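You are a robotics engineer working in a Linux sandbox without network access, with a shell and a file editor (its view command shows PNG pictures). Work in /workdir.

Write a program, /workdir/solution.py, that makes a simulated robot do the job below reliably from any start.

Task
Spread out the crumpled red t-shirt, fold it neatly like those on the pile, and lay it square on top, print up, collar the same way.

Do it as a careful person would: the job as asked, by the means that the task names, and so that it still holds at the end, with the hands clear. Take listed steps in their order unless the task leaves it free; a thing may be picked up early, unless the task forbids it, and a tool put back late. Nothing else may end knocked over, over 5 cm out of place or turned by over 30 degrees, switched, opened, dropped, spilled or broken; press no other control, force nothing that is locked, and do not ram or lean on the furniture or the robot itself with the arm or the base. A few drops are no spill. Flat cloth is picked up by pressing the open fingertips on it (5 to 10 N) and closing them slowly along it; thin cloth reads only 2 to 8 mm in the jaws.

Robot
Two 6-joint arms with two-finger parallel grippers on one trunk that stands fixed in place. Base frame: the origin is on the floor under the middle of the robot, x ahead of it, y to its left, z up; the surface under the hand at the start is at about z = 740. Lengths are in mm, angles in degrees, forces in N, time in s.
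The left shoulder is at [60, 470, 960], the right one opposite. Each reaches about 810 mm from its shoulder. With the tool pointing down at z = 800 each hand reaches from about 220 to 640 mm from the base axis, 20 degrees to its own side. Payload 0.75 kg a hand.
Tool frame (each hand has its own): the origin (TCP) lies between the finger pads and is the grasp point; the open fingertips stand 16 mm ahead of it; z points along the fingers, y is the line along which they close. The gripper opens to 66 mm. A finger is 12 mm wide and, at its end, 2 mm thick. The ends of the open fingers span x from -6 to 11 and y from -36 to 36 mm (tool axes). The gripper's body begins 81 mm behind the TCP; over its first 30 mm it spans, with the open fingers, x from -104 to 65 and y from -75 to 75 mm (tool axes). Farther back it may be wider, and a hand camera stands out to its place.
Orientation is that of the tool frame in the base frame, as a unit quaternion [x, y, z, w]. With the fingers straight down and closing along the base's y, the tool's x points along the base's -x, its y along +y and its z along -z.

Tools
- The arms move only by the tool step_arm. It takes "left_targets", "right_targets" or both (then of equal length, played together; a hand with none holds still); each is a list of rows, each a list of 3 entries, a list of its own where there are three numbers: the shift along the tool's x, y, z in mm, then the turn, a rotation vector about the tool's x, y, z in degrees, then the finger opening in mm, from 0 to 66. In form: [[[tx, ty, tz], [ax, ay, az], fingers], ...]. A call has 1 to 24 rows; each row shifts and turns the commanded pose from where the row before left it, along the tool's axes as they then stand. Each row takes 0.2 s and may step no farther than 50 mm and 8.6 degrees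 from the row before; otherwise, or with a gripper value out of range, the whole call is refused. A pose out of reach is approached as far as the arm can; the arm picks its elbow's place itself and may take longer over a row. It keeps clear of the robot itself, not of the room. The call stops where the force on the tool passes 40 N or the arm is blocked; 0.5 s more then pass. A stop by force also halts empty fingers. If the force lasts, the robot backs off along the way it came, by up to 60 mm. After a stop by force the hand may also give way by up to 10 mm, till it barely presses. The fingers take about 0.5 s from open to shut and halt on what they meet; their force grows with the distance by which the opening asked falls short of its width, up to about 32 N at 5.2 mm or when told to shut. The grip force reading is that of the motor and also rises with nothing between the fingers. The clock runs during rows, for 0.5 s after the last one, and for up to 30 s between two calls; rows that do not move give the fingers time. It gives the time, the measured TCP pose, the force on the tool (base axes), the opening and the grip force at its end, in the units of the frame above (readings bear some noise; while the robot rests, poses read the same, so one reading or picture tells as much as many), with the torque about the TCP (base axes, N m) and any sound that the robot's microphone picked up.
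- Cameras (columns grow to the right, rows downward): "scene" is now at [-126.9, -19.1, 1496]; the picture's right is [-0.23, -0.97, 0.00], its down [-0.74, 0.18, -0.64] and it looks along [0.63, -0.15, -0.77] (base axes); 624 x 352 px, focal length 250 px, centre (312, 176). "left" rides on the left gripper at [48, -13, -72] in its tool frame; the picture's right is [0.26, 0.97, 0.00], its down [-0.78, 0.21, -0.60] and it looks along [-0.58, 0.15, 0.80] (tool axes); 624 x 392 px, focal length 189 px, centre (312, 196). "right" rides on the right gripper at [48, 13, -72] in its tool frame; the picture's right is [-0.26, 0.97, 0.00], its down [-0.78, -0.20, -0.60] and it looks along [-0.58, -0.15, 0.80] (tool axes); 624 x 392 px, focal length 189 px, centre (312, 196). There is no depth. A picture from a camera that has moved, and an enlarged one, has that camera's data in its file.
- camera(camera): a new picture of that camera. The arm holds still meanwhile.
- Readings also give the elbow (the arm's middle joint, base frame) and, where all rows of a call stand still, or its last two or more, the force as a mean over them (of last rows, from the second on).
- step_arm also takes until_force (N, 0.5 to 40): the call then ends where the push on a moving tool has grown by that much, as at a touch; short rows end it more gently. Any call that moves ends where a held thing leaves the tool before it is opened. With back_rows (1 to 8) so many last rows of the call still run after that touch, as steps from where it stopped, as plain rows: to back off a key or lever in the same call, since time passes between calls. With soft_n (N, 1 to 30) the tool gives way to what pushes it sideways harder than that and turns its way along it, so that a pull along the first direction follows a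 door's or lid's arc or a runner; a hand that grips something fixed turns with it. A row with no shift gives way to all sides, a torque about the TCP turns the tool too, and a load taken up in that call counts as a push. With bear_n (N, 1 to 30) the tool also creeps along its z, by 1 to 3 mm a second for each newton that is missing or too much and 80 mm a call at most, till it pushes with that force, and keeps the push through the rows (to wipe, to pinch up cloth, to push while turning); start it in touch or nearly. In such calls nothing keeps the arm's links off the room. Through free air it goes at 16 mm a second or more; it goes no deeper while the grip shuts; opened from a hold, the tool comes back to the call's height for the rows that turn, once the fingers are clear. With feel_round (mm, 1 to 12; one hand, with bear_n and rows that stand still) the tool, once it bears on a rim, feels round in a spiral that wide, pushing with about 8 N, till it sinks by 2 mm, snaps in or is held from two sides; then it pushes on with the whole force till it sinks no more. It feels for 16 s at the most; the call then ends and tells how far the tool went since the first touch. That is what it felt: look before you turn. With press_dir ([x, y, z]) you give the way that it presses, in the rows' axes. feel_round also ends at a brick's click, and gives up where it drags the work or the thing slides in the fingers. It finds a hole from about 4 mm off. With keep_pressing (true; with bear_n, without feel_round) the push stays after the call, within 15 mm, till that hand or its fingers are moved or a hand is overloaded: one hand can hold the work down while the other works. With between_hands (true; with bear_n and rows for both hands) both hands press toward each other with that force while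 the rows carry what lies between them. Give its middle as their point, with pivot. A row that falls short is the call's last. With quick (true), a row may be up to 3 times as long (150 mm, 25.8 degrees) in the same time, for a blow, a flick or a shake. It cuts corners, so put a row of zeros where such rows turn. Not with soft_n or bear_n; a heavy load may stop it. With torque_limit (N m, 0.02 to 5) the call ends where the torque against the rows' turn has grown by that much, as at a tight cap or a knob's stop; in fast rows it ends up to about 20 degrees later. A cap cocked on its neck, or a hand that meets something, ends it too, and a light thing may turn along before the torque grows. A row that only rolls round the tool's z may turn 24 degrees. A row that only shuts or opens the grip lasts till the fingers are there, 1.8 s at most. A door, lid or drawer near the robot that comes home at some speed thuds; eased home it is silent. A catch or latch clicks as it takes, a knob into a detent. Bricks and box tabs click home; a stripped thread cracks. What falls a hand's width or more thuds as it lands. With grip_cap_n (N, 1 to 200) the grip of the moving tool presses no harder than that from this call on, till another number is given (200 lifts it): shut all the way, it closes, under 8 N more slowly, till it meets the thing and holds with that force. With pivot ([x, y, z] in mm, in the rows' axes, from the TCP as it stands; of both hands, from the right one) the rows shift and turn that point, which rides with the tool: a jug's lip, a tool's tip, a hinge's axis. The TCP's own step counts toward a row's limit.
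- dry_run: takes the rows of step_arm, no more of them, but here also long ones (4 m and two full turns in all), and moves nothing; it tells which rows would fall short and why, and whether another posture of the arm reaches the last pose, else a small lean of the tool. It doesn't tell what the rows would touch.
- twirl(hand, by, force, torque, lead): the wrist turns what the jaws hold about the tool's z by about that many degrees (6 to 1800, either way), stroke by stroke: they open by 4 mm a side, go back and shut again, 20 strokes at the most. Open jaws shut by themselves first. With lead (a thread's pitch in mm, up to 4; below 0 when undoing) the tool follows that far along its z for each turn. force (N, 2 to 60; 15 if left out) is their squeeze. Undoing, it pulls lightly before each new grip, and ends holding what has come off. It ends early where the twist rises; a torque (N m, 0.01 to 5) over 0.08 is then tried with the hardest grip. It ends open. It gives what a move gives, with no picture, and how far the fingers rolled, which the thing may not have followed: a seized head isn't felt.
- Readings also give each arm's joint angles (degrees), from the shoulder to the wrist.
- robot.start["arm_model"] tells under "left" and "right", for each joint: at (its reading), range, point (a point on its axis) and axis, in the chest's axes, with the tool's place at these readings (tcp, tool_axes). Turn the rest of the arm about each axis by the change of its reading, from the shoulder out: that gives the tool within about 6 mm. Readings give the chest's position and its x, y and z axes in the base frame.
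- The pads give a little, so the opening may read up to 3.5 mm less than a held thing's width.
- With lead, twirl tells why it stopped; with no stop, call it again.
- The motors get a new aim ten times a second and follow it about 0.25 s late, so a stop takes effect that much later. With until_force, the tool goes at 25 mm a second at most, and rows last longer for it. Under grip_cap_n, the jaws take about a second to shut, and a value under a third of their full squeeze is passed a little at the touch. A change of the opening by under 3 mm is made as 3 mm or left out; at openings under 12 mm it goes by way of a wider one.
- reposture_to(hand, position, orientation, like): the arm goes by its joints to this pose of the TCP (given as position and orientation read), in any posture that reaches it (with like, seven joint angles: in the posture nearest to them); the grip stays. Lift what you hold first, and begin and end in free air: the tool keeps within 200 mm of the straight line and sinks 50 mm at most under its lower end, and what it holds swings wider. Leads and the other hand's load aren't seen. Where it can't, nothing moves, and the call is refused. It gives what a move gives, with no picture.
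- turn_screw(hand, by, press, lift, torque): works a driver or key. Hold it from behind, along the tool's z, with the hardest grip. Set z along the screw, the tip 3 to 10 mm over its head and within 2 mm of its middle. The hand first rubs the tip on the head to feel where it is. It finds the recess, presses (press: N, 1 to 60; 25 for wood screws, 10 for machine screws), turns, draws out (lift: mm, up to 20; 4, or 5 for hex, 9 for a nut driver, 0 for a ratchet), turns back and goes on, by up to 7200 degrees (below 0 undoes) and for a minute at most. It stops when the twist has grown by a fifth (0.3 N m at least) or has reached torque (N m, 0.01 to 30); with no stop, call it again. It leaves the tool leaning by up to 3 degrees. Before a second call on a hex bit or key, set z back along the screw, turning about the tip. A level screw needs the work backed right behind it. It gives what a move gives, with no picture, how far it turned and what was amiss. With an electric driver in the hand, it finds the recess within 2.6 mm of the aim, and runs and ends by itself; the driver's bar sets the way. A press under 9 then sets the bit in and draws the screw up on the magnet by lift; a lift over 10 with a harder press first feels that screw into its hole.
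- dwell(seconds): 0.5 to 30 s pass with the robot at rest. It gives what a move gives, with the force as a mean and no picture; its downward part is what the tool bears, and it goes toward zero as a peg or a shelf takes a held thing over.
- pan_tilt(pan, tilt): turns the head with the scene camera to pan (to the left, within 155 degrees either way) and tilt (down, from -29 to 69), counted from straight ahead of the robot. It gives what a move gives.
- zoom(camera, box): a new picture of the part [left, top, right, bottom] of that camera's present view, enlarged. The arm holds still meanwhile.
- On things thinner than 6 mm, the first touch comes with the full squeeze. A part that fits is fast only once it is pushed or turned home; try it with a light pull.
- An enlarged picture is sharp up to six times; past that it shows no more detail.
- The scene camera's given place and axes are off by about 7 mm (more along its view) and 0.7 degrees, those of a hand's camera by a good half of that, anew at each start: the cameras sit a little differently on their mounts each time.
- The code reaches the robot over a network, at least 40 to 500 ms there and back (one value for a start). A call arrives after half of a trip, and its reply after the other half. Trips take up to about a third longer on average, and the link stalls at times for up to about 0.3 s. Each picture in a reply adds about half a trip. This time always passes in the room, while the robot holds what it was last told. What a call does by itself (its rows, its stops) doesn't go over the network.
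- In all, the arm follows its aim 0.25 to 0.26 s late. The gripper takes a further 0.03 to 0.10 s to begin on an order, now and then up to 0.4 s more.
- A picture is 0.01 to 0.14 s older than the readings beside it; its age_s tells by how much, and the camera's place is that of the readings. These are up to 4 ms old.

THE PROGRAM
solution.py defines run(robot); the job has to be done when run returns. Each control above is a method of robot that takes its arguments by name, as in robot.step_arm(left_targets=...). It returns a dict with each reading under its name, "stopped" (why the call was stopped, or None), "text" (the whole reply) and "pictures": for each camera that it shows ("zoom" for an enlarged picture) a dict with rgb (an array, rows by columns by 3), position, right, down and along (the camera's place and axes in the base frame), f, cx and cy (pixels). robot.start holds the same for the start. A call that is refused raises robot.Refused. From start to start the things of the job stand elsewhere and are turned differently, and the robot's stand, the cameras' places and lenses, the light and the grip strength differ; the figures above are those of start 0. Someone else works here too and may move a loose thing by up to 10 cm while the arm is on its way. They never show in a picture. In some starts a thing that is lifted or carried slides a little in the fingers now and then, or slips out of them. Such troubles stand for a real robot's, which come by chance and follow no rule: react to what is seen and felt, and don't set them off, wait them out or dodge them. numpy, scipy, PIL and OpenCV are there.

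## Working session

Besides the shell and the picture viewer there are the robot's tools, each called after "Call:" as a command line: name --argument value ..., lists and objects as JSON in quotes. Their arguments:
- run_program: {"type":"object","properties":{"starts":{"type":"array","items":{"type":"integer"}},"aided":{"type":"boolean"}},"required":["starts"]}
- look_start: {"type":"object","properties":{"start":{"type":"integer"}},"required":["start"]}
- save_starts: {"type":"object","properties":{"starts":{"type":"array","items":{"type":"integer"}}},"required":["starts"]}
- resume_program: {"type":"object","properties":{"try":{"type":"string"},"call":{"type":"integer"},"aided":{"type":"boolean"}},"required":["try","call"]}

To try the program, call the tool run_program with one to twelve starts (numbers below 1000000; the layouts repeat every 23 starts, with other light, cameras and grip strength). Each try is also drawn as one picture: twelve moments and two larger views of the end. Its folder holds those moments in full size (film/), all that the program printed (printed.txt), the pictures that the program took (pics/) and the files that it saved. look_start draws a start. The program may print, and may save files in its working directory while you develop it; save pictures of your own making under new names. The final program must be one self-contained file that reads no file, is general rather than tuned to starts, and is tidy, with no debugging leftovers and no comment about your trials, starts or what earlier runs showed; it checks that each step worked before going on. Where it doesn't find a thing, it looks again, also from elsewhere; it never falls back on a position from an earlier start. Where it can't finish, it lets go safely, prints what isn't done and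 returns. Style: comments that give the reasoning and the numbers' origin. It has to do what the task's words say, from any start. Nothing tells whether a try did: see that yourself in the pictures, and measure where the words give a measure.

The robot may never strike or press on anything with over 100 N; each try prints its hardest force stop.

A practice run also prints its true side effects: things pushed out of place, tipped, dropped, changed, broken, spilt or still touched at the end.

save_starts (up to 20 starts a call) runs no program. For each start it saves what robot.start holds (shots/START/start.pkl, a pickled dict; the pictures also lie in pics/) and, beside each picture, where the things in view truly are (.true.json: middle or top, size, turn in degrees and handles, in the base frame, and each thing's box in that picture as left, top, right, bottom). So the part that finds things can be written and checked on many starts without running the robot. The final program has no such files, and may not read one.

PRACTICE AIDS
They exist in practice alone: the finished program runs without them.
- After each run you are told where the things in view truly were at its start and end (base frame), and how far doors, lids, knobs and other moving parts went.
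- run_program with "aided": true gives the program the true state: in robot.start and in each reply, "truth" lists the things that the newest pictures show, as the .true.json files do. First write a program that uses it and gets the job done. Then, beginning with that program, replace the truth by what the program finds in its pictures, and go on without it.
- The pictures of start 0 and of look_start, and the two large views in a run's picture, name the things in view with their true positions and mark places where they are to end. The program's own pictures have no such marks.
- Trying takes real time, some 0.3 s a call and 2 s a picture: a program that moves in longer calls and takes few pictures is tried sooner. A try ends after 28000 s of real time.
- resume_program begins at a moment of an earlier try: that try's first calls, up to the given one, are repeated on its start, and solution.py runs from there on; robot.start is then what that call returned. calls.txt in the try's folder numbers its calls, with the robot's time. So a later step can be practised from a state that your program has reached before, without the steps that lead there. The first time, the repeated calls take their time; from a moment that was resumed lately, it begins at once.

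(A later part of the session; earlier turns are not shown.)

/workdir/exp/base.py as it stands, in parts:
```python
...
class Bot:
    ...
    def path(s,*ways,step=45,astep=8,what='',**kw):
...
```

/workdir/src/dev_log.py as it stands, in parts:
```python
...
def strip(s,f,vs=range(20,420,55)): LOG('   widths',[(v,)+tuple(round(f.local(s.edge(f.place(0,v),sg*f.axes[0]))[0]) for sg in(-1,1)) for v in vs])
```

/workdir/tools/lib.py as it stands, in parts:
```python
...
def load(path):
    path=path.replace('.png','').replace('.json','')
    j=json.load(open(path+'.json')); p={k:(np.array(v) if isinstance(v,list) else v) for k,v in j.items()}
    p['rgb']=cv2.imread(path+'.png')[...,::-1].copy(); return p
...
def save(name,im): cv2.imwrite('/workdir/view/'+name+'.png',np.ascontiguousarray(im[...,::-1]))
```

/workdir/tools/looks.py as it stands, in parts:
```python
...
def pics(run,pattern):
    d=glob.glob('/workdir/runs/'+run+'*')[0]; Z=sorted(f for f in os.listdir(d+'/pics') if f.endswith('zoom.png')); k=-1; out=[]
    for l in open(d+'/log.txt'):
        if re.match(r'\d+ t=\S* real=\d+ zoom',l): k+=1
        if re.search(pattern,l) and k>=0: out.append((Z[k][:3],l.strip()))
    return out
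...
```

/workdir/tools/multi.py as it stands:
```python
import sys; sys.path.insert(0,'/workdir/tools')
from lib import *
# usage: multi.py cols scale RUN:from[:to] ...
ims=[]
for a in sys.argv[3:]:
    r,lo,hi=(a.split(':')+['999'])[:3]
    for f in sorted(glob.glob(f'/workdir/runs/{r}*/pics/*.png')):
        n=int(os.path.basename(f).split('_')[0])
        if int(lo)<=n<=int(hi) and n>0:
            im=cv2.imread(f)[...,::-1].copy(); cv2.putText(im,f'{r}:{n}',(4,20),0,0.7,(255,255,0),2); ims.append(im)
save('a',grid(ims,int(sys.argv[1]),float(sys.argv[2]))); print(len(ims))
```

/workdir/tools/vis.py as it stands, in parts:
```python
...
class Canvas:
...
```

```bash
cd /workdir && awk '/^tail/{f=1} f' runs/044_start20/log.txt | cut -c1-200 | sed -n 14,40p; ls runs/044_start20; tail -22 runs/044_start20/calls.txt | cut -c1-200; python - <<'E'
import pickle
s=pickle.load(open('/workdir/shots/0/start.pkl','rb'))
import pprint
pprint.pprint(s['arm_model']['left'],width=200)
E
cat tools/kin.py
```

```text
112 t=174.1 real=20 step_arm carry<lay_on_pile | l [440, 52, 977] F[-1, 0, -6] gap 6.3/11 | r [454, -58, 982] F[1, 1, -5] gap 7.8/8
     truth [[466, -1, 957], [422, -55, 967], [406, -17, 934], [428, -56, 981]] neck [498, -6, 947] open 0.17 top 1015.0 corners [[486, -68, 983], [496, 56, 970], [338, 83, 921], [377, -123, 897]]
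113 t= real=1 zoom zoom<lay_on_pile
     truth [[466, -1, 958], [422, -55, 967], [406, -17, 934], [428, -57, 981]] neck [498, -6, 947] open 0.17 top 1015.0 corners [[485, -68, 984], [496, 56, 970], [342, 83, 919], [380, -123, 895]]
pile at [ 442. -257.] 23
114 t=177.0 real=27 step_arm carry<steer | l [317, -223, 1013] F[1, 11, -3] gap 6.3/12 | r [373, -336, 1015] F[3, 12, 0] gap 8.9/12
     truth [[355, -274, 997], [343, -338, 991], [319, -299, 964], [348, -343, 1009]] neck [388, -269, 986] open 0.18 top 1042.0 corners [[423, -295, 1013], [358, -206, 1009], [213, -245, 937], [349, -
115 t=178.0 real=7 step_arm carry<steer | l [321, -234, 968] F[3, -11, 2] gap 6.3/11 | r [376, -346, 967] F[-5, 10, 3] gap 8.9/11
     truth [[358, -285, 950], [345, -348, 943], [323, -309, 917], [351, -354, 960]] neck [390, -280, 938] open 0.17 top 994.0 corners [[425, -304, 966], [361, -216, 963], [218, -251, 889], [354, -412,
116 t=179.4 real=11 step_arm carry<steer | l [392, -214, 912] F[3, -9, 3] gap 6.3/11 | r [446, -323, 908] F[-10, 5, 0] gap 8.1/9
     truth [[429, -262, 890], [416, -325, 885], [394, -287, 856], [421, -330, 902]] neck [460, -255, 878] open 0.18 top 936.0 corners [[484, -321, 923], [435, -195, 895], [284, -229, 836], [405, -397,
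117 t=180.6 real=14 step_arm carry<steer | l [450, -189, 854] F[3, -7, 1] gap 6.3/11 | r [505, -294, 852] F[-9, 1, 2] gap 7.8/9
     truth [[487, -234, 828], [473, -302, 828], [436, -270, 807], [480, -301, 845]] neck [517, -226, 817] open 0.24 top 882.0 corners [[543, -290, 866], [491, -167, 837], [315, -213, 832], [414, -394,
118 t=181.7 real=19 step_arm carry<steer | l [455, -177, 820] F[4, -10, 2] gap 6.3/11 | r [515, -285, 818] F[-11, 3, 5] gap 8.5/10
     truth [[494, -229, 810], [478, -299, 810], [436, -269, 807], [489, -295, 815]] neck [527, -214, 804] open 0.26 top 852.0 corners [[560, -252, 822], [493, -157, 822], [317, -210, 822], [416, -394,
at [array([67., 47., 18.]), array([-53.,  51.,  16.])] end 47.555345715737786
119 t=183.8 real=29 step_arm wipe_off<lay_on_pile | l [440, -141, 822] F[6, -12, -7] gap 24.1/0 | r [528, -327, 837] F[0, 1, -6] gap 23.7/0
     truth [[493, -205, 811], [477, -285, 812], [440, -243, 807], [490, -287, 818]] neck [551, -225, 804] open 0.28 top 846.0 corners [[562, -311, 803], [523, -157, 812], [320, -188, 827], [384, -362,
120 t=184.9 real=5 step_arm step_aside<wipe_off | l [439, -104, 853] F[5, -13, -7] gap 24.1/0 | r [531, -385, 875] F[1, 0, -6] gap 23.7/0
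    !! None ['left hand out of reach, approached as far as the arm can: row 3 (row 3: joint 6 at its end (1 is at the shoulder); short by 24.0 mm and 1.0 degrees)']
     truth [[493, -205, 811], [477, -285, 812], [440, -243, 807], [490, -287, 818]] neck [551, -225, 804] open 0.28 top 846.0 corners [[562, -311, 804], [523, -157, 812], [320, -188, 828], [384, -361,
SETBACK lay_on_pile a move ended early: out of reach
121 t=185.9 real=1 step_arm let_go<set_down | l [439, -103, 852] F[4, -9, -7] gap 30.3/0 | r [531, -386, 877] F[3, 0, -5] gap 29.6/0
     truth [[493, -205, 811], [477, -285, 812], [440, -243, 807], [490, -287, 818]] neck [551, -225, 804] open 0.28 top 846.0 corners [[562, -311, 804], [523, -157, 812], [320, -188, 828], [384, -361,
122 t=186.9 real=1 step_arm step_aside<let_go | l [440, -94, 860] F[6, -12, -5] gap 30.3/0 | r [529, -414, 883] F[-1, 0, -5] gap 29.6/0
    !! None ['left hand out of reach, approached as far as the arm can: row 2 (row 2: joint 6 at its end (1 is at the shoulder); short by 24.0 mm and 0.0 degrees)']
     truth [[493, -205, 811], [477, -285, 812], [440, -243, 807], [490, -287, 818]] neck [551, -225, 804] open 0.28 top 846.0 corners [[562, -311, 804], [523, -157, 812], [320, -188, 828], [384, -361,
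calls.txt
film
film.png
log.txt
pics
printed.txt
solution.py
state.pkl
115 178.0 s step_arm
116 179.4 s step_arm
117 180.6 s step_arm
118 181.7 s step_arm
119 183.8 s step_arm
120 184.9 s step_arm
121 185.9 s step_arm
122 186.9 s step_arm
123 187.7 s step_arm
124 188.8 s step_arm
125 188.9 s zoom
126 192.3 s step_arm
127 193.3 s step_arm
128 194.2 s step_arm
129 195.0 s step_arm
130 196.0 s step_arm
131 196.0 s zoom
132 197.3 s step_arm
133 198.3 s step_arm
134 199.3 s step_arm
135 200.1 s step_arm
136 201.1 s step_arm
{'at': [51.75, 16.15, 0.0, 70.67, 0.04, 93.9, 51.66],
 'axis': [[0.0, 0.0, -1.0], [0.7854, 0.619, 0.0], [0.0, 0.0, 0.0], [0.7854, 0.619, 0.0], [-0.6181, 0.7841, -0.0555], [0.7854, 0.619, -0.0007], [0.0083, -0.0095, 0.9999]],
 'point': [[60.0, 470.0, -48.1], [60.0, 470.0, 0.0], [60.0, 470.0, 0.0], [147.1, 359.5, 271.6], [270.7, 202.7, 282.7], [332.5, 124.3, 288.2], [331.6, 125.3, 183.5]],
 'range': [[-175.0, 175.0], [-104.0, 70.0], [0.0, 0.0], [2.0, 178.0], [-175.0, 175.0], [-105.0, 126.0], [-175.0, 175.0]],
 'slides': [False, False, False, False, False, False, False],
 'tcp': [330.9, 126.2, 88.5],
 'tool_axes': [[-1.0, 0.0009, 0.0075], [0.0009, 1.0, 0.0095], [-0.0075, 0.0095, -0.9999]]}
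import sys; sys.argv=['x','0']; sys.path.insert(0,'/workdir/tools')
exec(open('/workdir/tools/fake.py').read().replace("solution.run(Fake(int(sys.argv[1])))",""))
S=solution; from lib import load; import glob
def P(a): return load(glob.glob('/workdir/runs/'+a.replace(':','*/pics/')+'*.png')[0])
class F(Fake):
    def zoom(s,**k):
        who=[]; fr=sys._getframe(1)
        while fr: who.append(fr.f_code.co_name); fr=fr.f_back
        return {'pictures':{'zoom':s.pile if 'look_at_pile' in who or who[3]=='lay_on_pile' or who[2]=='lay_on_pile' else s.pic}}
    def step_arm(s,**k):
        r=Fake.step_arm(s,**k)
        for h in S.HANDS: r[h+'_contact_force']=[0,0,8 if r[h+'_position'][2]<765 else 0]; r[h+'_grip_force']=30*(r[h+'_finger_gap']<3)
        return r
f=F(0); f.pic=P('038_start4:046'); f.pile=P('031:112'); j=S.Job(S.Spy(f)); j.near=236; j.middle=10; j.restarts=2; j.turn_head(); j.step_aside(); j.home=j.look_at_pile()
g=j.find_shirt(); m=g.find_seams(); print(m,j.lies_flat(g,False))
j.lay_by_shoulders(g,m); f.pic=P('031:059'); j.fold_sleeves(); f.pic=P('038_start4:095'); j.tuck_hem(); f.pic=P('031:090'); j.fold_in_half(); f.pic=P('031:113'); j.lay_on_pile()
f.pic=f.pile=P('031:135'); j.finish()
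print(open('log.txt').read())
```

```bash
cd /workdir && ls runs/043_start16/pics | tail -8; ls runs/043_start7/pics | tail -10; ls runs/031*/pics | tail -4; python tools/multi.py 3 0.68 044_start20:120:151 043_start16:180 031:135 
```

```text
172_zoom.json
172_zoom.png
180_zoom.json
180_zoom.png
189_zoom.json
189_zoom.png
194_zoom.json
194_zoom.png
131_zoom.json
131_zoom.png
138_zoom.json
138_zoom.png
148_zoom.json
148_zoom.png
152_zoom.json
152_zoom.png
157_zoom.json
157_zoom.png
132_zoom.json
132_zoom.png
135_zoom.json
135_zoom.png
11
```

View /workdir/view/a.png

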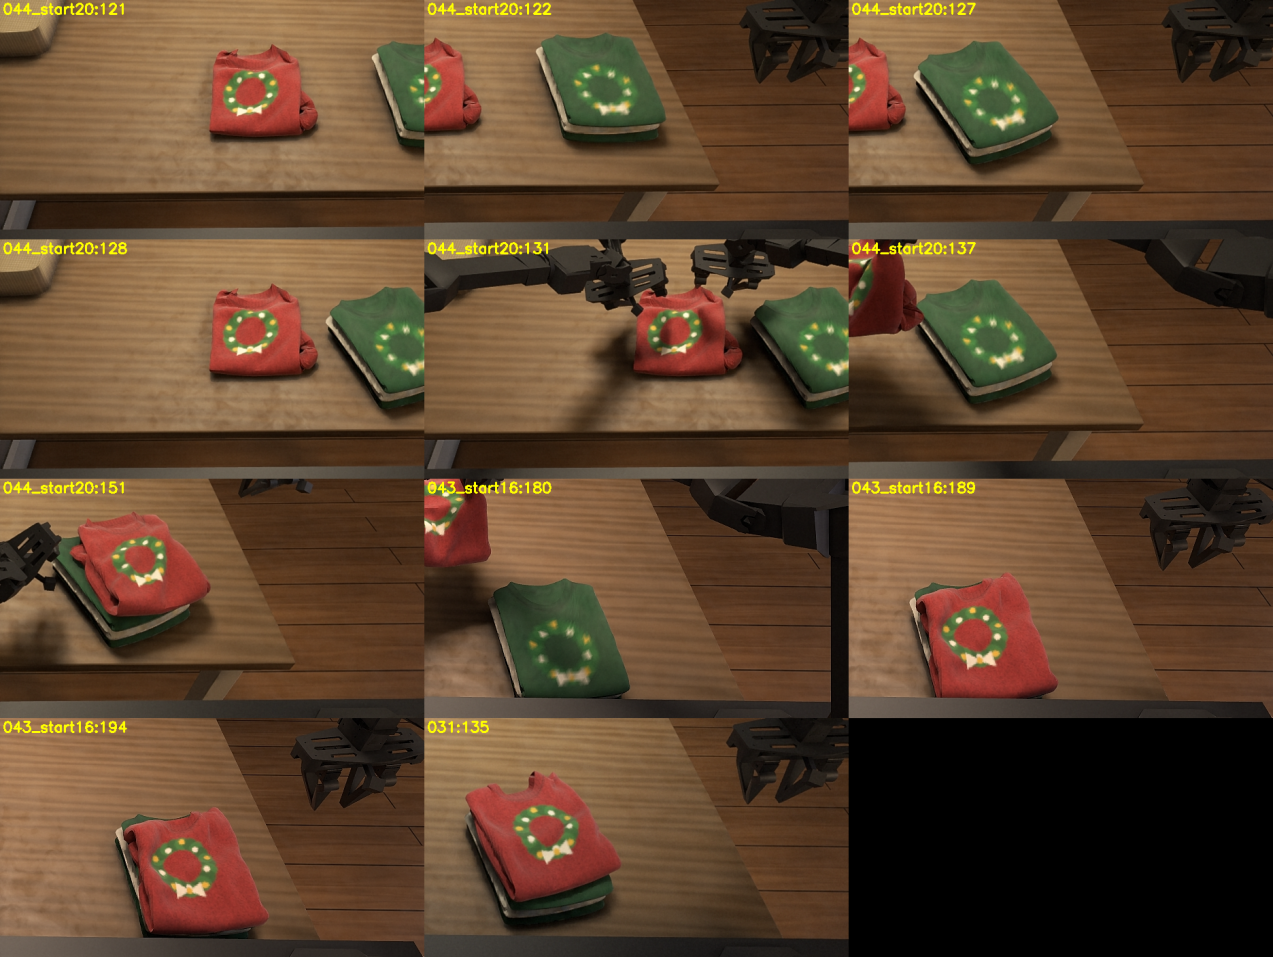

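```bash
cd /workdir && python tools/multi.py 3 0.68 044_start20:62:121; grep -n "" runs/044_start20/log.txt | awk -F: '/demand the sides/{f=1} f' | sed -n 1,34p | cut -c1-150 | cut -d: -f2-
```

```text
12
demand the sides are not folded in neatly True
84 t=134.4 real=3 step_arm pinch<fold_in_half | l [288, 68, 789] F[1, 1, 2] gap 34.8/0 | r [314, -66, 796] F[-1, -1, 3] gap 35.1/0
     truth [[670, 29, 758], [634, -23, 764], [356, 45, 766], [348, -26, 749]] neck [271, 13, 742] open 0.48 top 772.0 corners [[671, -48, 744], [6
85 t= real=1 zoom zoom<glance
     truth [[670, 29, 758], [634, -23, 764], [356, 45, 766], [348, -26, 749]] neck [271, 13, 742] open 0.48 top 772.0 corners [[671, -48, 744], [6
86 t=135.6 real=2 step_arm press_and_shut<pinch | l [287, 66, 754] F[0, 0, 3] gap 34.8/0 | r [314, -66, 754] F[1, 2, 2] gap 35.1/0
     truth [[670, 29, 758], [634, -23, 764], [355, 45, 766], [348, -26, 749]] neck [271, 13, 742] open 0.48 top 772.0 corners [[671, -48, 744], [6
87 t=136.3 real=4 step_arm press_and_shut<pinch | l [286, 66, 748] F[-1, 4, 5] gap 34.8/0 | r [315, -65, 751] F[0, 0, 8] gap 35.1/0
     truth [[670, 29, 758], [634, -23, 764], [355, 45, 766], [348, -26, 749]] neck [271, 13, 741] open 0.48 top 772.0 corners [[671, -48, 744], [6
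88 t=138.0 real=10 step_arm press_and_shut<pinch | l [287, 63, 748] F[-4, 4, 9] gap 7.4/5 | r [316, -64, 749] F[-2, -2, 11] gap 4.8/6
     truth [[665, 31, 758], [630, -19, 764], [346, 44, 766], [339, -27, 752]] neck [267, 13, 744] open 0.46 top 772.0 corners [[670, -44, 745], [6
89 t=139.6 real=10 step_arm carry<fold_in_half | l [219, 82, 856] F[4, -8, -3] gap 3.0/33 | r [228, -43, 858] F[3, 8, -4] gap 4.1/4
     truth [[554, 10, 759], [514, -32, 764], [260, 50, 823], [248, -7, 827]] neck [187, 32, 842] open 0.41 top 869.0 corners [[577, 74, 751], [194
90 t= real=1 zoom zoom<glance
     truth [[554, 10, 759], [514, -32, 764], [260, 50, 825], [248, -7, 828]] neck [187, 32, 842] open 0.41 top 870.0 corners [[577, 74, 751], [194
length back 79.22963324601983 hem [570.55054729  -3.76875922] end [564.07037356  -3.32964363] heading 0.6522286355715607 -3.876603905427828
91 t=140.9 real=8 step_arm carry<steer | l [300, 83, 868] F[-6, 6, 0] gap 3.0/32 | r [301, -52, 871] F[-4, -7, -1] gap 4.1/3
     truth [[554, 10, 759], [514, -33, 765], [355, 23, 795], [331, -26, 832]] neck [268, 32, 860] open 0.34 top 881.0 corners [[577, 75, 751], [27
92 t=142.1 real=7 step_arm carry<steer | l [393, 74, 865] F[-8, 6, -1] gap 3.0/33 | r [395, -58, 868] F[-6, -6, 0] gap 4.1/3
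     truth [[554, 11, 759], [514, -34, 765], [430, 0, 766], [410, -37, 817]] neck [360, 25, 861] open 0.28 top 878.0 corners [[577, 75, 751], [342
93 t=143.7 real=11 step_arm carry<steer | l [501, 71, 861] F[-12, 10, -1] gap 2.6/32 | r [500, -69, 862] F[-8, -9, -1] gap 4.1/4
     truth [[554, 11, 759], [516, -45, 758], [490, -9, 758], [501, -43, 809]] neck [478, 20, 875] open 0.24 top 879.0 corners [[578, 75, 750], [38
94 t=144.8 real=7 step_arm carry<steer | l [533, 69, 826] F[-7, 10, 0] gap 2.6/32 | r [532, -71, 826] F[-11, -11, 2] gap 4.1/4
     truth [[554, 11, 759], [516, -45, 755], [490, -8, 748], [520, -45, 776]] neck [513, 18, 841] open 0.24 top 848.0 corners [[578, 75, 750], [38
95 t=145.8 real=7 step_arm carry<steer | l [551, 68, 789] F[-12, 13, 1] gap 2.6/32 | r [552, -70, 790] F[-10, -12, 2] gap 4.1/4
     truth [[557, 15, 751], [514, -45, 749], [490, -7, 746], [524, -44, 755]] neck [540, 18, 808] open 0.24 top 820.0 corners [[545, -86, 779], [5
96 t=146.6 real=7 step_arm carry<steer | l [566, 65, 761] F[-12, 15, 4] gap 2.6/32 | r [566, -73, 762] F[-12, -12, 4] gap 4.1/4
     truth [[557, 14, 747], [516, -45, 748], [491, -8, 747], [526, -44, 753]] neck [570, 13, 779] open 0.24 top 794.0 corners [[555, -87, 751], [5
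97 t=148.2 real=12 step_arm wipe_off<fold_in_half | l [597, 64, 769] F[-2, 1, -5] gap 23.7/0 | r [598, -79, 775] F[-2, -1, -3] gap 24.1/0
     truth [[555, 14, 748], [513, -44, 749], [489, -8, 747], [524, -44, 757]] neck [592, 15, 742] open 0.26 top 779.0 corners [[572, -78, 751], [5
98 t=151.6 real=6 step_arm step_aside<wipe_off | l [299, 467, 979] F[8, 0, 1] gap 39.6/0 | r [307, -467, 979] F[8, -1, 0] gap 40.3/0
     truth [[555, 14, 748], [513, -44, 749], [489, -8, 747], [524, -44, 757]] neck [592, 15, 742] open 0.26 top 779.0 corners [[572, -78, 751], [5
99 t= real=1 zoom zoom<search
     truth [[555, 14, 748], [513, -44, 749], [489, -8, 747], [524, -44, 757]] neck [592, 15, 742] open 0.26 top 779.0 corners [[572, -78, 751], [5
```

View /workdir/view/a.png

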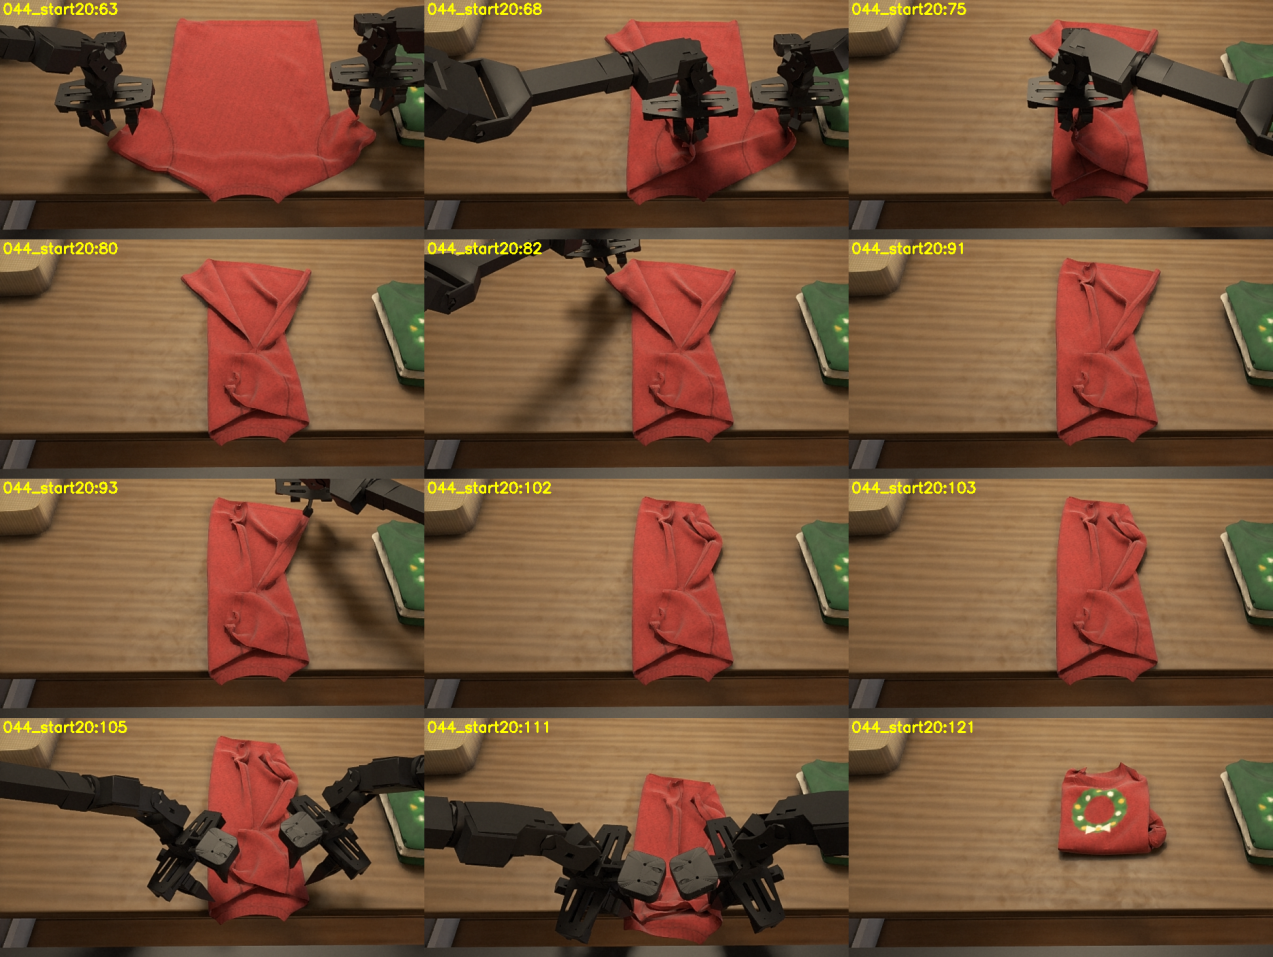

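```bash
cd /workdir && for r in 042_start3 042_start12 043_start7 043_start16 044_start20 044_start0; do echo == $r; d=runs/$r; grep "^line" $d/log.txt | tail -1|cut -c1-100;  awk '/pinch<fold_sleeves/{f=1} /^strip/{if(f)exit} f' $d/log.txt | grep -A1 "press_and_shut.*gap [0-9]\.\|turn_over\|wipe_off<\|^fold at" | grep -v "^--\|carry<fold" | sed 's/real=[0-9]* step_arm//; s/neck.*//; s/F\[[^]]*\]//g' | cut -c1-130; grep -m1 widths $d/log.txt; done
```

```text
== 042_start3
line [619.  97.] -133.0 shown [  0.54 255.78 384.   212.59] amiss [-58.6 -47.  -42.9  -7.1]
== 042_start12
line [655.  17.] -175.5 shown [  0.96 424.43 317.   236.42] amiss [ 1.7 -4.5 -4.  -2.7]
97 t=170.5  press_and_shut<pinch | l [335, 220, 744]  gap 2.2/32 | r [347, -226, 745]  gap 2.0/33
     truth [[629, 169, 753], [618, -135, 748], [331, -240, 754], [310, 238, 747]] 
98 t=173.6  carry<turn_over | l [326, -36, 779]  gap 2.2/33
     truth [[634, 88, 747], [618, -135, 748], [331, -240, 753], [315, -16, 778]] 
fold at -95.50000000000006 215.99999999999994 more 27.000000000000114
101 t=177.0  wipe_off<fold_sleeves | l [336, -86, 765]  gap 24.2/0
     truth [[625, 79, 747], [619, -135, 749], [337, -246, 753], [320, -62, 765]] 
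103 t=183.9  carry<turn_over | r [319, -5, 791]  gap 2.0/33
     truth [[625, 78, 747], [610, -136, 749], [313, -17, 796], [317, -58, 760]] 
fold at -73.78426759929957 112.49999999999994 more 28.568535198599022
106 t=187.3  wipe_off<fold_sleeves | r [308, 68, 807]  gap 23.9/0
     truth [[625, 78, 747], [592, -133, 749], [313, 24, 775], [320, -53, 760]] 
   widths [(20, -94, 80), (75, -94, 138), (130, -93, 115), (185, -92, 85), (240, -86, 82), (295, -85, 78), (350, -88, 88), (405, -56, 76)]
== 043_start7
line [700.   8.] -175.2 shown [447. 325. 319. 243.] amiss [-8.9  4.8 -2.5 -0.1]
53 t=93.2  press_and_shut<pinch | l [363, 213, 743]  gap 4.3/8 | r [397, -236, 743]  gap 3.2/14
     truth [[691, 160, 748], [701, -145, 742], [382, -239, 744], [351, 211, 741]] 
54 t=96.5  carry<turn_over | l [376, -57, 785]  gap 4.0/7
     truth [[643, 138, 747], [701, -143, 742], [382, -239, 744], [363, -59, 784]] 
fold at -80.49999999999999 212.36902988445885 more -3.0000000000000284
57 t=99.9  wipe_off<fold_sleeves | l [373, -91, 788]  gap 23.8/0
     truth [[641, 137, 747], [701, -143, 742], [382, -239, 744], [380, -86, 766]] 
59 t=107.0  carry<turn_over | r [362, 1, 787]  gap 3.2/14
     truth [[641, 136, 747], [682, -100, 757], [348, -1, 788], [379, -74, 762]] 
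fold at -79.57528710000749 96.50000000000004 more 8.150574200015058
62 t=110.3  wipe_off<fold_sleeves | r [359, 51, 803]  gap 24.1/0
     truth [[641, 136, 747], [677, -103, 757], [352, 21, 765], [379, -74, 761]] 
   widths [(20, -125, 125), (75, -122, 112), (130, -88, 97), (185, -87, 83), (240, -88, 84), (295, -88, 87), (350, -87, 89), (405, -84, 84)]
== 043_start16
line [650.  16.] -174.8 shown [416. 318. 319. 235.] amiss [-1.9  5.2 -0.8 -5.7]
87 t=137.8  press_and_shut<pinch | l [322, 221, 742]  gap 2.5/5 | r [394, -222, 743]  gap 1.5/28
     truth [[627, 180, 752], [658, -131, 754], [369, -249, 750], [305, 216, 745]] 
88 t=140.8  carry<turn_over | l [322, -44, 776]  gap 2.5/5
     truth [[579, 142, 745], [658, -131, 754], [369, -250, 749], [313, -51, 775]] 
fold at -80.59676432701046 179.99999999999997 more -2.8064713459790767
91 t=143.4  wipe_off<fold_sleeves | l [317, -80, 773]  gap 24.6/0
     truth [[577, 137, 745], [658, -131, 754], [369, -250, 749], [315, -56, 756]] 
93 t=150.0  carry<turn_over | r [329, 18, 785]  gap 1.5/28
     truth [[577, 137, 745], [651, -61, 751], [330, -7, 792], [315, -57, 753]] 
fold at -80.69352865402088 108.45161783649473 more 34.29029298103126
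96 t=153.1  wipe_off<fold_sleeves | r [319, 93, 790]  gap 24.4/0
     truth [[577, 137, 745], [639, -68, 751], [326, 29, 775], [313, -55, 754]] 
   widths [(20, -92, 112), (75, -115, 103), (130, -74, 90), (185, -75, 81), (240, -76, 76), (295, -89, 83), (350, -88, 86), (405, -51, 53)]
== 044_start20
line [696.  22.] -179.3 shown [439. 319. 319. 237.] amiss [ 0.   0.7 -1.3 -0.7]
53 t=83.7  press_and_shut<pinch | l [368, 245, 743]  gap 4.1/12 | r [401, -192, 743]  gap 3.3/10
     truth [[701, 182, 747], [685, -131, 742], [384, -197, 750], [365, 248, 740]] 
54 t=86.7  carry<turn_over | l [359, -6, 778]  gap 4.1/11
     truth [[641, 166, 751], [687, -125, 742], [384, -196, 750], [351, -6, 767]] 
fold at -76.0 203.00000000000006 more -10.0
57 t=89.4  wipe_off<fold_sleeves | l [355, -38, 787]  gap 24.1/0
     truth [[641, 166, 751], [687, -125, 742], [384, -196, 750], [347, -19, 754]] 
59 t=95.8  carry<turn_over | r [370, 53, 793]  gap 3.3/9
     truth [[641, 166, 751], [655, -111, 754], [352, 50, 798], [346, -17, 749]] 
fold at -74.38610967265099 87.61389032734904 more -10.0
62 t=98.5  wipe_off<fold_sleeves | r [364, 84, 805]  gap 24.1/0
     truth [[640, 165, 751], [650, -118, 752], [348, 44, 767], [347, -26, 749]] 
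   widths [(20, -124, 124), (75, -136, 113), (130, -92, 89), (185, -91, 68), (240, -87, 67), (295, -84, 79), (350, -81, 88), (405, -78, 76)]
== 044_start0
line [661.  42.] -177.8 shown [427. 317. 317. 214.] amiss [14.7  2.2 -4.3 -3. ]
62 t=103.1  press_and_shut<pinch | l [315, 216, 743]  gap 3.4/32 | r [353, -192, 742]  gap 2.6/32
     truth [[658, 200, 753], [661, -113, 742], [337, -203, 754], [330, 221, 740]] 
63 t=106.0  carry<turn_over | l [303, 36, 783]  gap 3.2/32
     truth [[612, 194, 753], [661, -111, 742], [337, -202, 754], [319, 41, 777]] 
fold at -78.30494947219245 220.99999999999994 more -7.390101055615105
66 t=109.2  wipe_off<fold_sleeves | l [298, 4, 783]  gap 24.2/0
     truth [[611, 193, 753], [661, -111, 742], [337, -202, 754], [318, 39, 750]] 
68 t=115.7  carry<turn_over | r [329, 50, 786]  gap 2.6/32
     truth [[611, 193, 753], [652, -54, 755], [317, 40, 798], [317, 40, 748]] 
fold at -76.99848770073538 91.30646177145704 more -7.390101055615162
71 t=119.0  wipe_off<fold_sleeves | r [325, 84, 803]  gap 23.6/0
     truth [[611, 192, 753], [652, -54, 756], [324, 74, 778], [318, 39, 749]] 
   widths [(20, -128, 112), (75, -135, 102), (130, -103, 92), (185, -87, 86), (240, -85, 86), (295, -86, 86), (350, -84, 83), (405, -78, 79)]
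```

```bash
cd /workdir && cat tools/looks.py; cat tools/vis.py | head -50
```

```text
# usage: looks.py RUN cols pattern  -> pictures taken just before log lines that match
import sys; sys.path.insert(0,'/workdir/tools'); from vis import *
import re
S.LOG=lambda *a:0
def pics(run,pattern):
    d=glob.glob('/workdir/runs/'+run+'*')[0]; Z=sorted(f for f in os.listdir(d+'/pics') if f.endswith('zoom.png')); k=-1; out=[]
    for l in open(d+'/log.txt'):
        if re.match(r'\d+ t=\S* real=\d+ zoom',l): k+=1
        if re.search(pattern,l) and k>=0: out.append((Z[k][:3],l.strip()))
    return out
if __name__=='__main__':
    run=sys.argv[1]; ims=[]; L=pics(run,sys.argv[3]); L=eval('L['+(sys.argv[4] if len(sys.argv)>4 else ':')+']')
    for n,l in L:
        p=pic(run+':'+n); g=S.Sight(p); c=Canvas(p,label=n+' '+l[:5],k=1.9,x1=760,y0=-300,y1=380)
        if l.startswith('spread'):
            m=g.find_seams()
            for h,col in zip(S.HANDS,((0,255,0),(0,0,255))):
                if m: c.dot(m[h],col,4)
        ims.append(c.im)
    save('a',grid(ims,int(sys.argv[2])))
import sys; sys.path.insert(0,'/workdir/tools'); sys.path.insert(0,'/workdir')
from lib import load,grid,save,glob,np,cv2
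import time,types,os,pickle
S=types.ModuleType('S'); exec(''.join(open(f).read() for f in sorted(glob.glob('/workdir/src/[a-c]_*.py'))),S.__dict__)
def pic(a,fix=None):
    f=glob.glob('/workdir/runs/'+a.replace(':','*/pics/')+'*.png')[0]; d=load(f); st=os.path.dirname(f)+'/../state.pkl'
    if fix is None and os.path.exists(st): fix=S.Rot.from_rotvec(pickle.load(open(st,'rb'))['fix'])
    return S.Picture(d) if fix is None else S.Picture(d,fix)
class Canvas:
    def __init__(s,p,z=744,x0=200,x1=740,y0=-280,y1=400,k=1.25,label=''):
        s.x1,s.y1,s.k=x1,y1,k
        X,Y=np.meshgrid(np.arange(x1,x0,-k),np.arange(y1,y0,-k),indexing='ij'); s.im=p.sample(np.dstack([X,Y,X*0+z]))
        for x in range(-1000,1000,50):
            for y in range(-1000,1000,50): s.dot([x,y],(0,255,255),2 if x%100==0 and y%100==0 else 1)
        for x in range(300,800,100): cv2.putText(s.im,str(x),(1,s.px([x,0])[1]+4),0,.4,(255,255,255),1)
        for y in range(-500,600,100): cv2.putText(s.im,str(y),(s.px([0,y])[0]-12,s.im.shape[0]-3),0,.4,(255,255,255),1)
        cv2.putText(s.im,label,(30,14),0,.5,(255,255,0),1)
    def px(s,p): return (int(round((s.y1-p[1])/s.k)),int(round((s.x1-p[0])/s.k)))
    def dot(s,p,c=(255,255,255),r=1): cv2.circle(s.im,s.px(p),r,c,-1)
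    def poly(s,P,c=(255,255,255)): cv2.polylines(s.im,[np.array([s.px(p) for p in P])],True,c,1)
def yoke(p,label='',**k):
    t=time.time(); g=S.Sight(p); t1=time.time(); f=g.find_yoke(); m=g.matches(f)
    print(label,'%.2f %.2f s'%(t1-t,time.time()-t1),f.origin.round(),round(f.heading),'yoke %.2f neck %.2f all %.2f'%(m[S.YOKE].mean(),m[S.NECK].mean(),m.mean()),'print',S.area(g.printed),'area',S.area(g.mask))
    c=Canvas(p,label=label,**k); c.poly(S.outline(g.mask),(0,0,255))
    for e,ok in zip(f.place(*S.EDGE.T),m): c.dot(e,(0,255,0) if ok else (255,255,255))
    return c.im
if __name__=='__main__':
    save('a',grid([yoke(pic(a),a) for a in sys.argv[2:]],int(sys.argv[1])))
```

```bash
cd /workdir && cat > tools/stage.py <<'E'
# usage: stage.py pattern:index,... RUN...   one row per run
import sys; sys.path.insert(0,'/workdir/tools'); from looks import *
cols=[c.rsplit(':',1) for c in sys.argv[1].split(',')]; ims=[]
for run in sys.argv[2:]:
    for pat,i in cols:
        L=pics(run,pat)
        try: n=L[int(i)][0]; w=pat.startswith('^line'); im=Canvas(pic(run+':'+n),z=748 if 'pack' not in pat else 753,label=run[:3]+'/'+run[9:]+':'+n,k=1.75,x0=210,x1=730,y0=-270 if w else -160,y1=300 if w else 200).im
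        except IndexError: im=np.zeros((298,206,3),np.uint8)
        ims.append(im)
rows=[np.hstack(ims[i:i+len(cols)]) for i in range(0,len(ims),len(cols))]
W=max(r.shape[1] for r in rows); save('a',np.vstack([np.pad(r,((0,0),(0,W-r.shape[1]),(0,0))) for r in rows]))
E
python tools/stage.py '^line:-1,^strip:0,^strip:1,^strip:-1,^packet:0' 043_start7 043_start16 044_start20 044_start0
```

```text
(no output)
```

View /workdir/view/a.png

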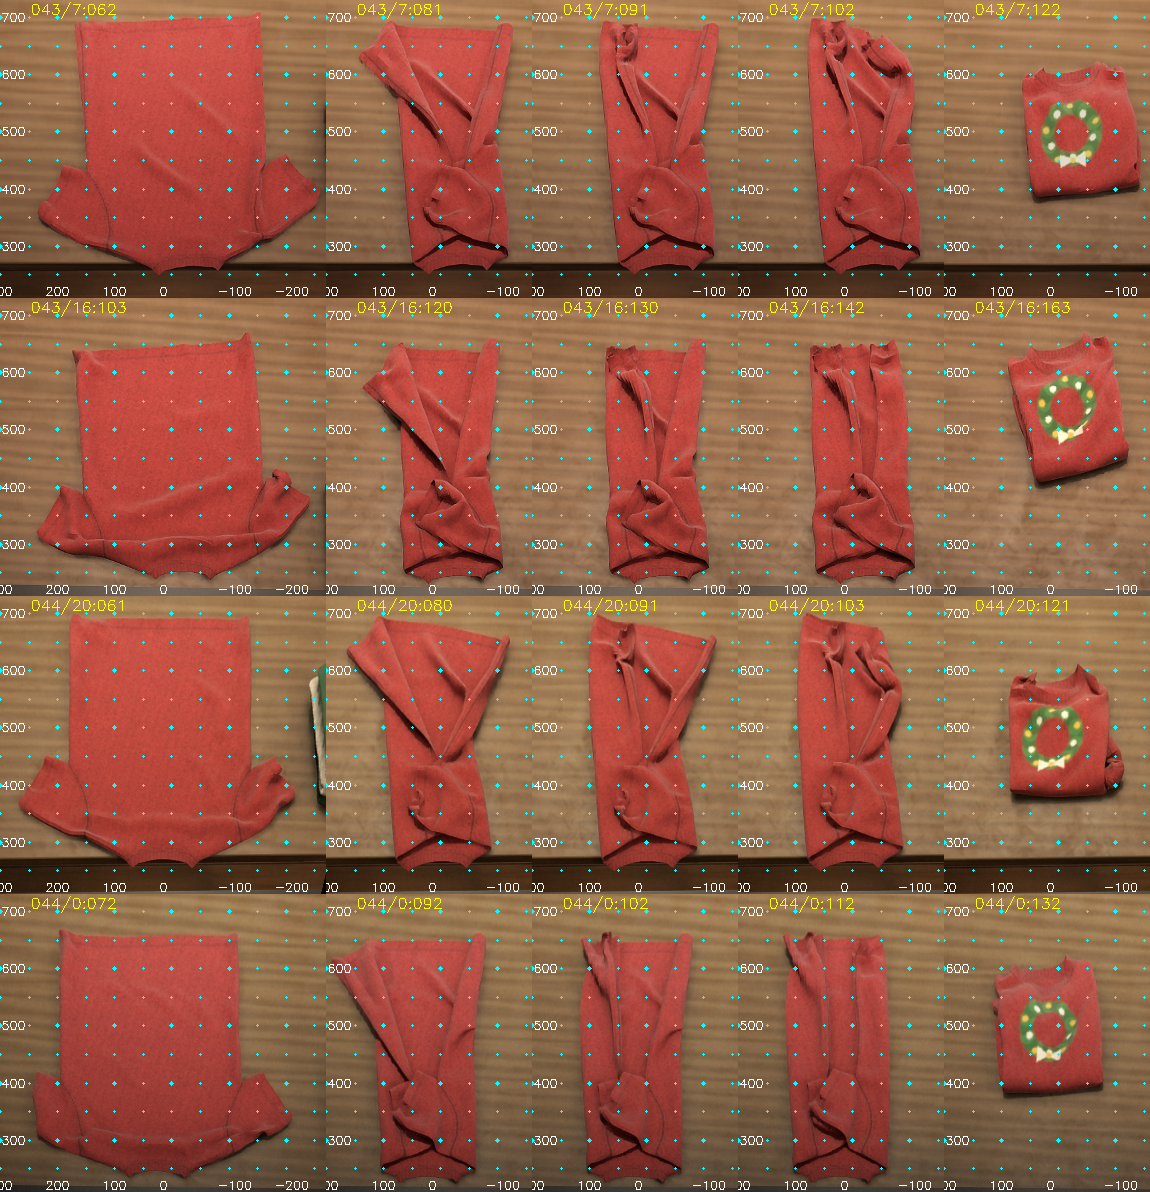

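```bash
cd /workdir
python - <<'E'
import json,glob
f=glob.glob('/workdir/shots/0/pics/*scene*.true.json')[0]
print(json.dumps(json.load(open(f)))[:2500])
E
cat tools/fake.py; ls runs/044_start0/pics | head
```

```text
{"time_s": 0.0, "things": [{"name": "small red t-shirt", "centre": [394.0, 42.0, 753.0], "corners": [[571.0, 74.0, 744.0], [324.0, 209.0, 746.0], [296.0, -65.0, 763.0], [538.0, -5.0, 743.0]], "top_z": 788.0, "own_corners": [[438.0, 176.0, 757.0], [318.0, 35.0, 741.0], [571.0, 74.0, 744.0], [424.0, 3.0, 756.0]], "lies_open": 0.35, "neck": [422.0, 15.0, 750.0], "box": [209, 168, 297, 232]}, {"name": "folded green t-shirt", "centre": [370.0, -381.0, 792.0], "size": [189.0, 229.0, 21.0], "yaw": -90.0, "tilt": 0, "foot_top_z": [782.0, 802.0], "box": [344, 158, 409, 209]}, {"name": "folded cream t-shirt", "centre": [378.0, -375.0, 771.0], "size": [189.0, 229.0, 21.0], "yaw": -89.0, "tilt": 0, "foot_top_z": [758.0, 783.0], "box": [342, 169, 406, 213]}, {"name": "folded green t-shirt", "centre": [370.0, -383.0, 750.0], "size": [189.0, 229.0, 21.0], "yaw": -91.0, "tilt": 0, "foot_top_z": [738.0, 762.0], "box": [348, 185, 406, 217]}]}
import sys,pickle,json,numpy as np,os
sys.path.insert(0,'/workdir')
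from scipy.spatial.transform import Rotation as Rot
import solution
class Refused(Exception): pass
class Fake:
    Refused=Refused
    def __init__(s,i):
        s.start=pickle.load(open(f'/workdir/shots/{i}/start.pkl','rb')); s.r=dict(s.start); s.k=0
    def step_arm(s,**kw):
        s.r=dict(s.r)
        for h in ('left','right'):
            for t,a,g in kw.get(h+'_targets',[]):
                assert np.linalg.norm(t)<=50 and np.linalg.norm(a)<=8.6,(t,a)
                R=Rot.from_quat(s.r[h+'_orientation']); s.r[h+'_position']=(np.array(s.r[h+'_position'])+R.apply(t)).tolist(); R=R*Rot.from_rotvec(a,degrees=True); s.r[h+'_orientation']=R.as_quat().tolist(); s.r[h+'_finger_gap']=max(g,2.3)
                sp=solution.spare_reach(h,np.array(s.r[h+'_position'])+R.apply(solution.TIP),R)
                if sp<3: print('reach',h,np.round(s.r[h+'_position']),round(sp))
        s.r['clock']=round(s.r['clock']+.7+.2*max(len(v) for k,v in kw.items() if 'targets' in k),1)
        return s.r
    def pan_tilt(s,**k): return s.r
    def camera(s,**k): return {'pictures':s.start['pictures']}
    def zoom(s,**k): return {'pictures':{'zoom':s.start['pictures']['scene']}}
os.makedirs('/tmp/fake',exist_ok=True); os.chdir('/tmp/fake'); open('log.txt','w')
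solution.run(Fake(int(sys.argv[1])))
000_left.json
000_left.png
000_right.json
000_right.png
000_scene.json
000_scene.png
002_scene.json
002_scene.png
004_zoom.json
004_zoom.png
```

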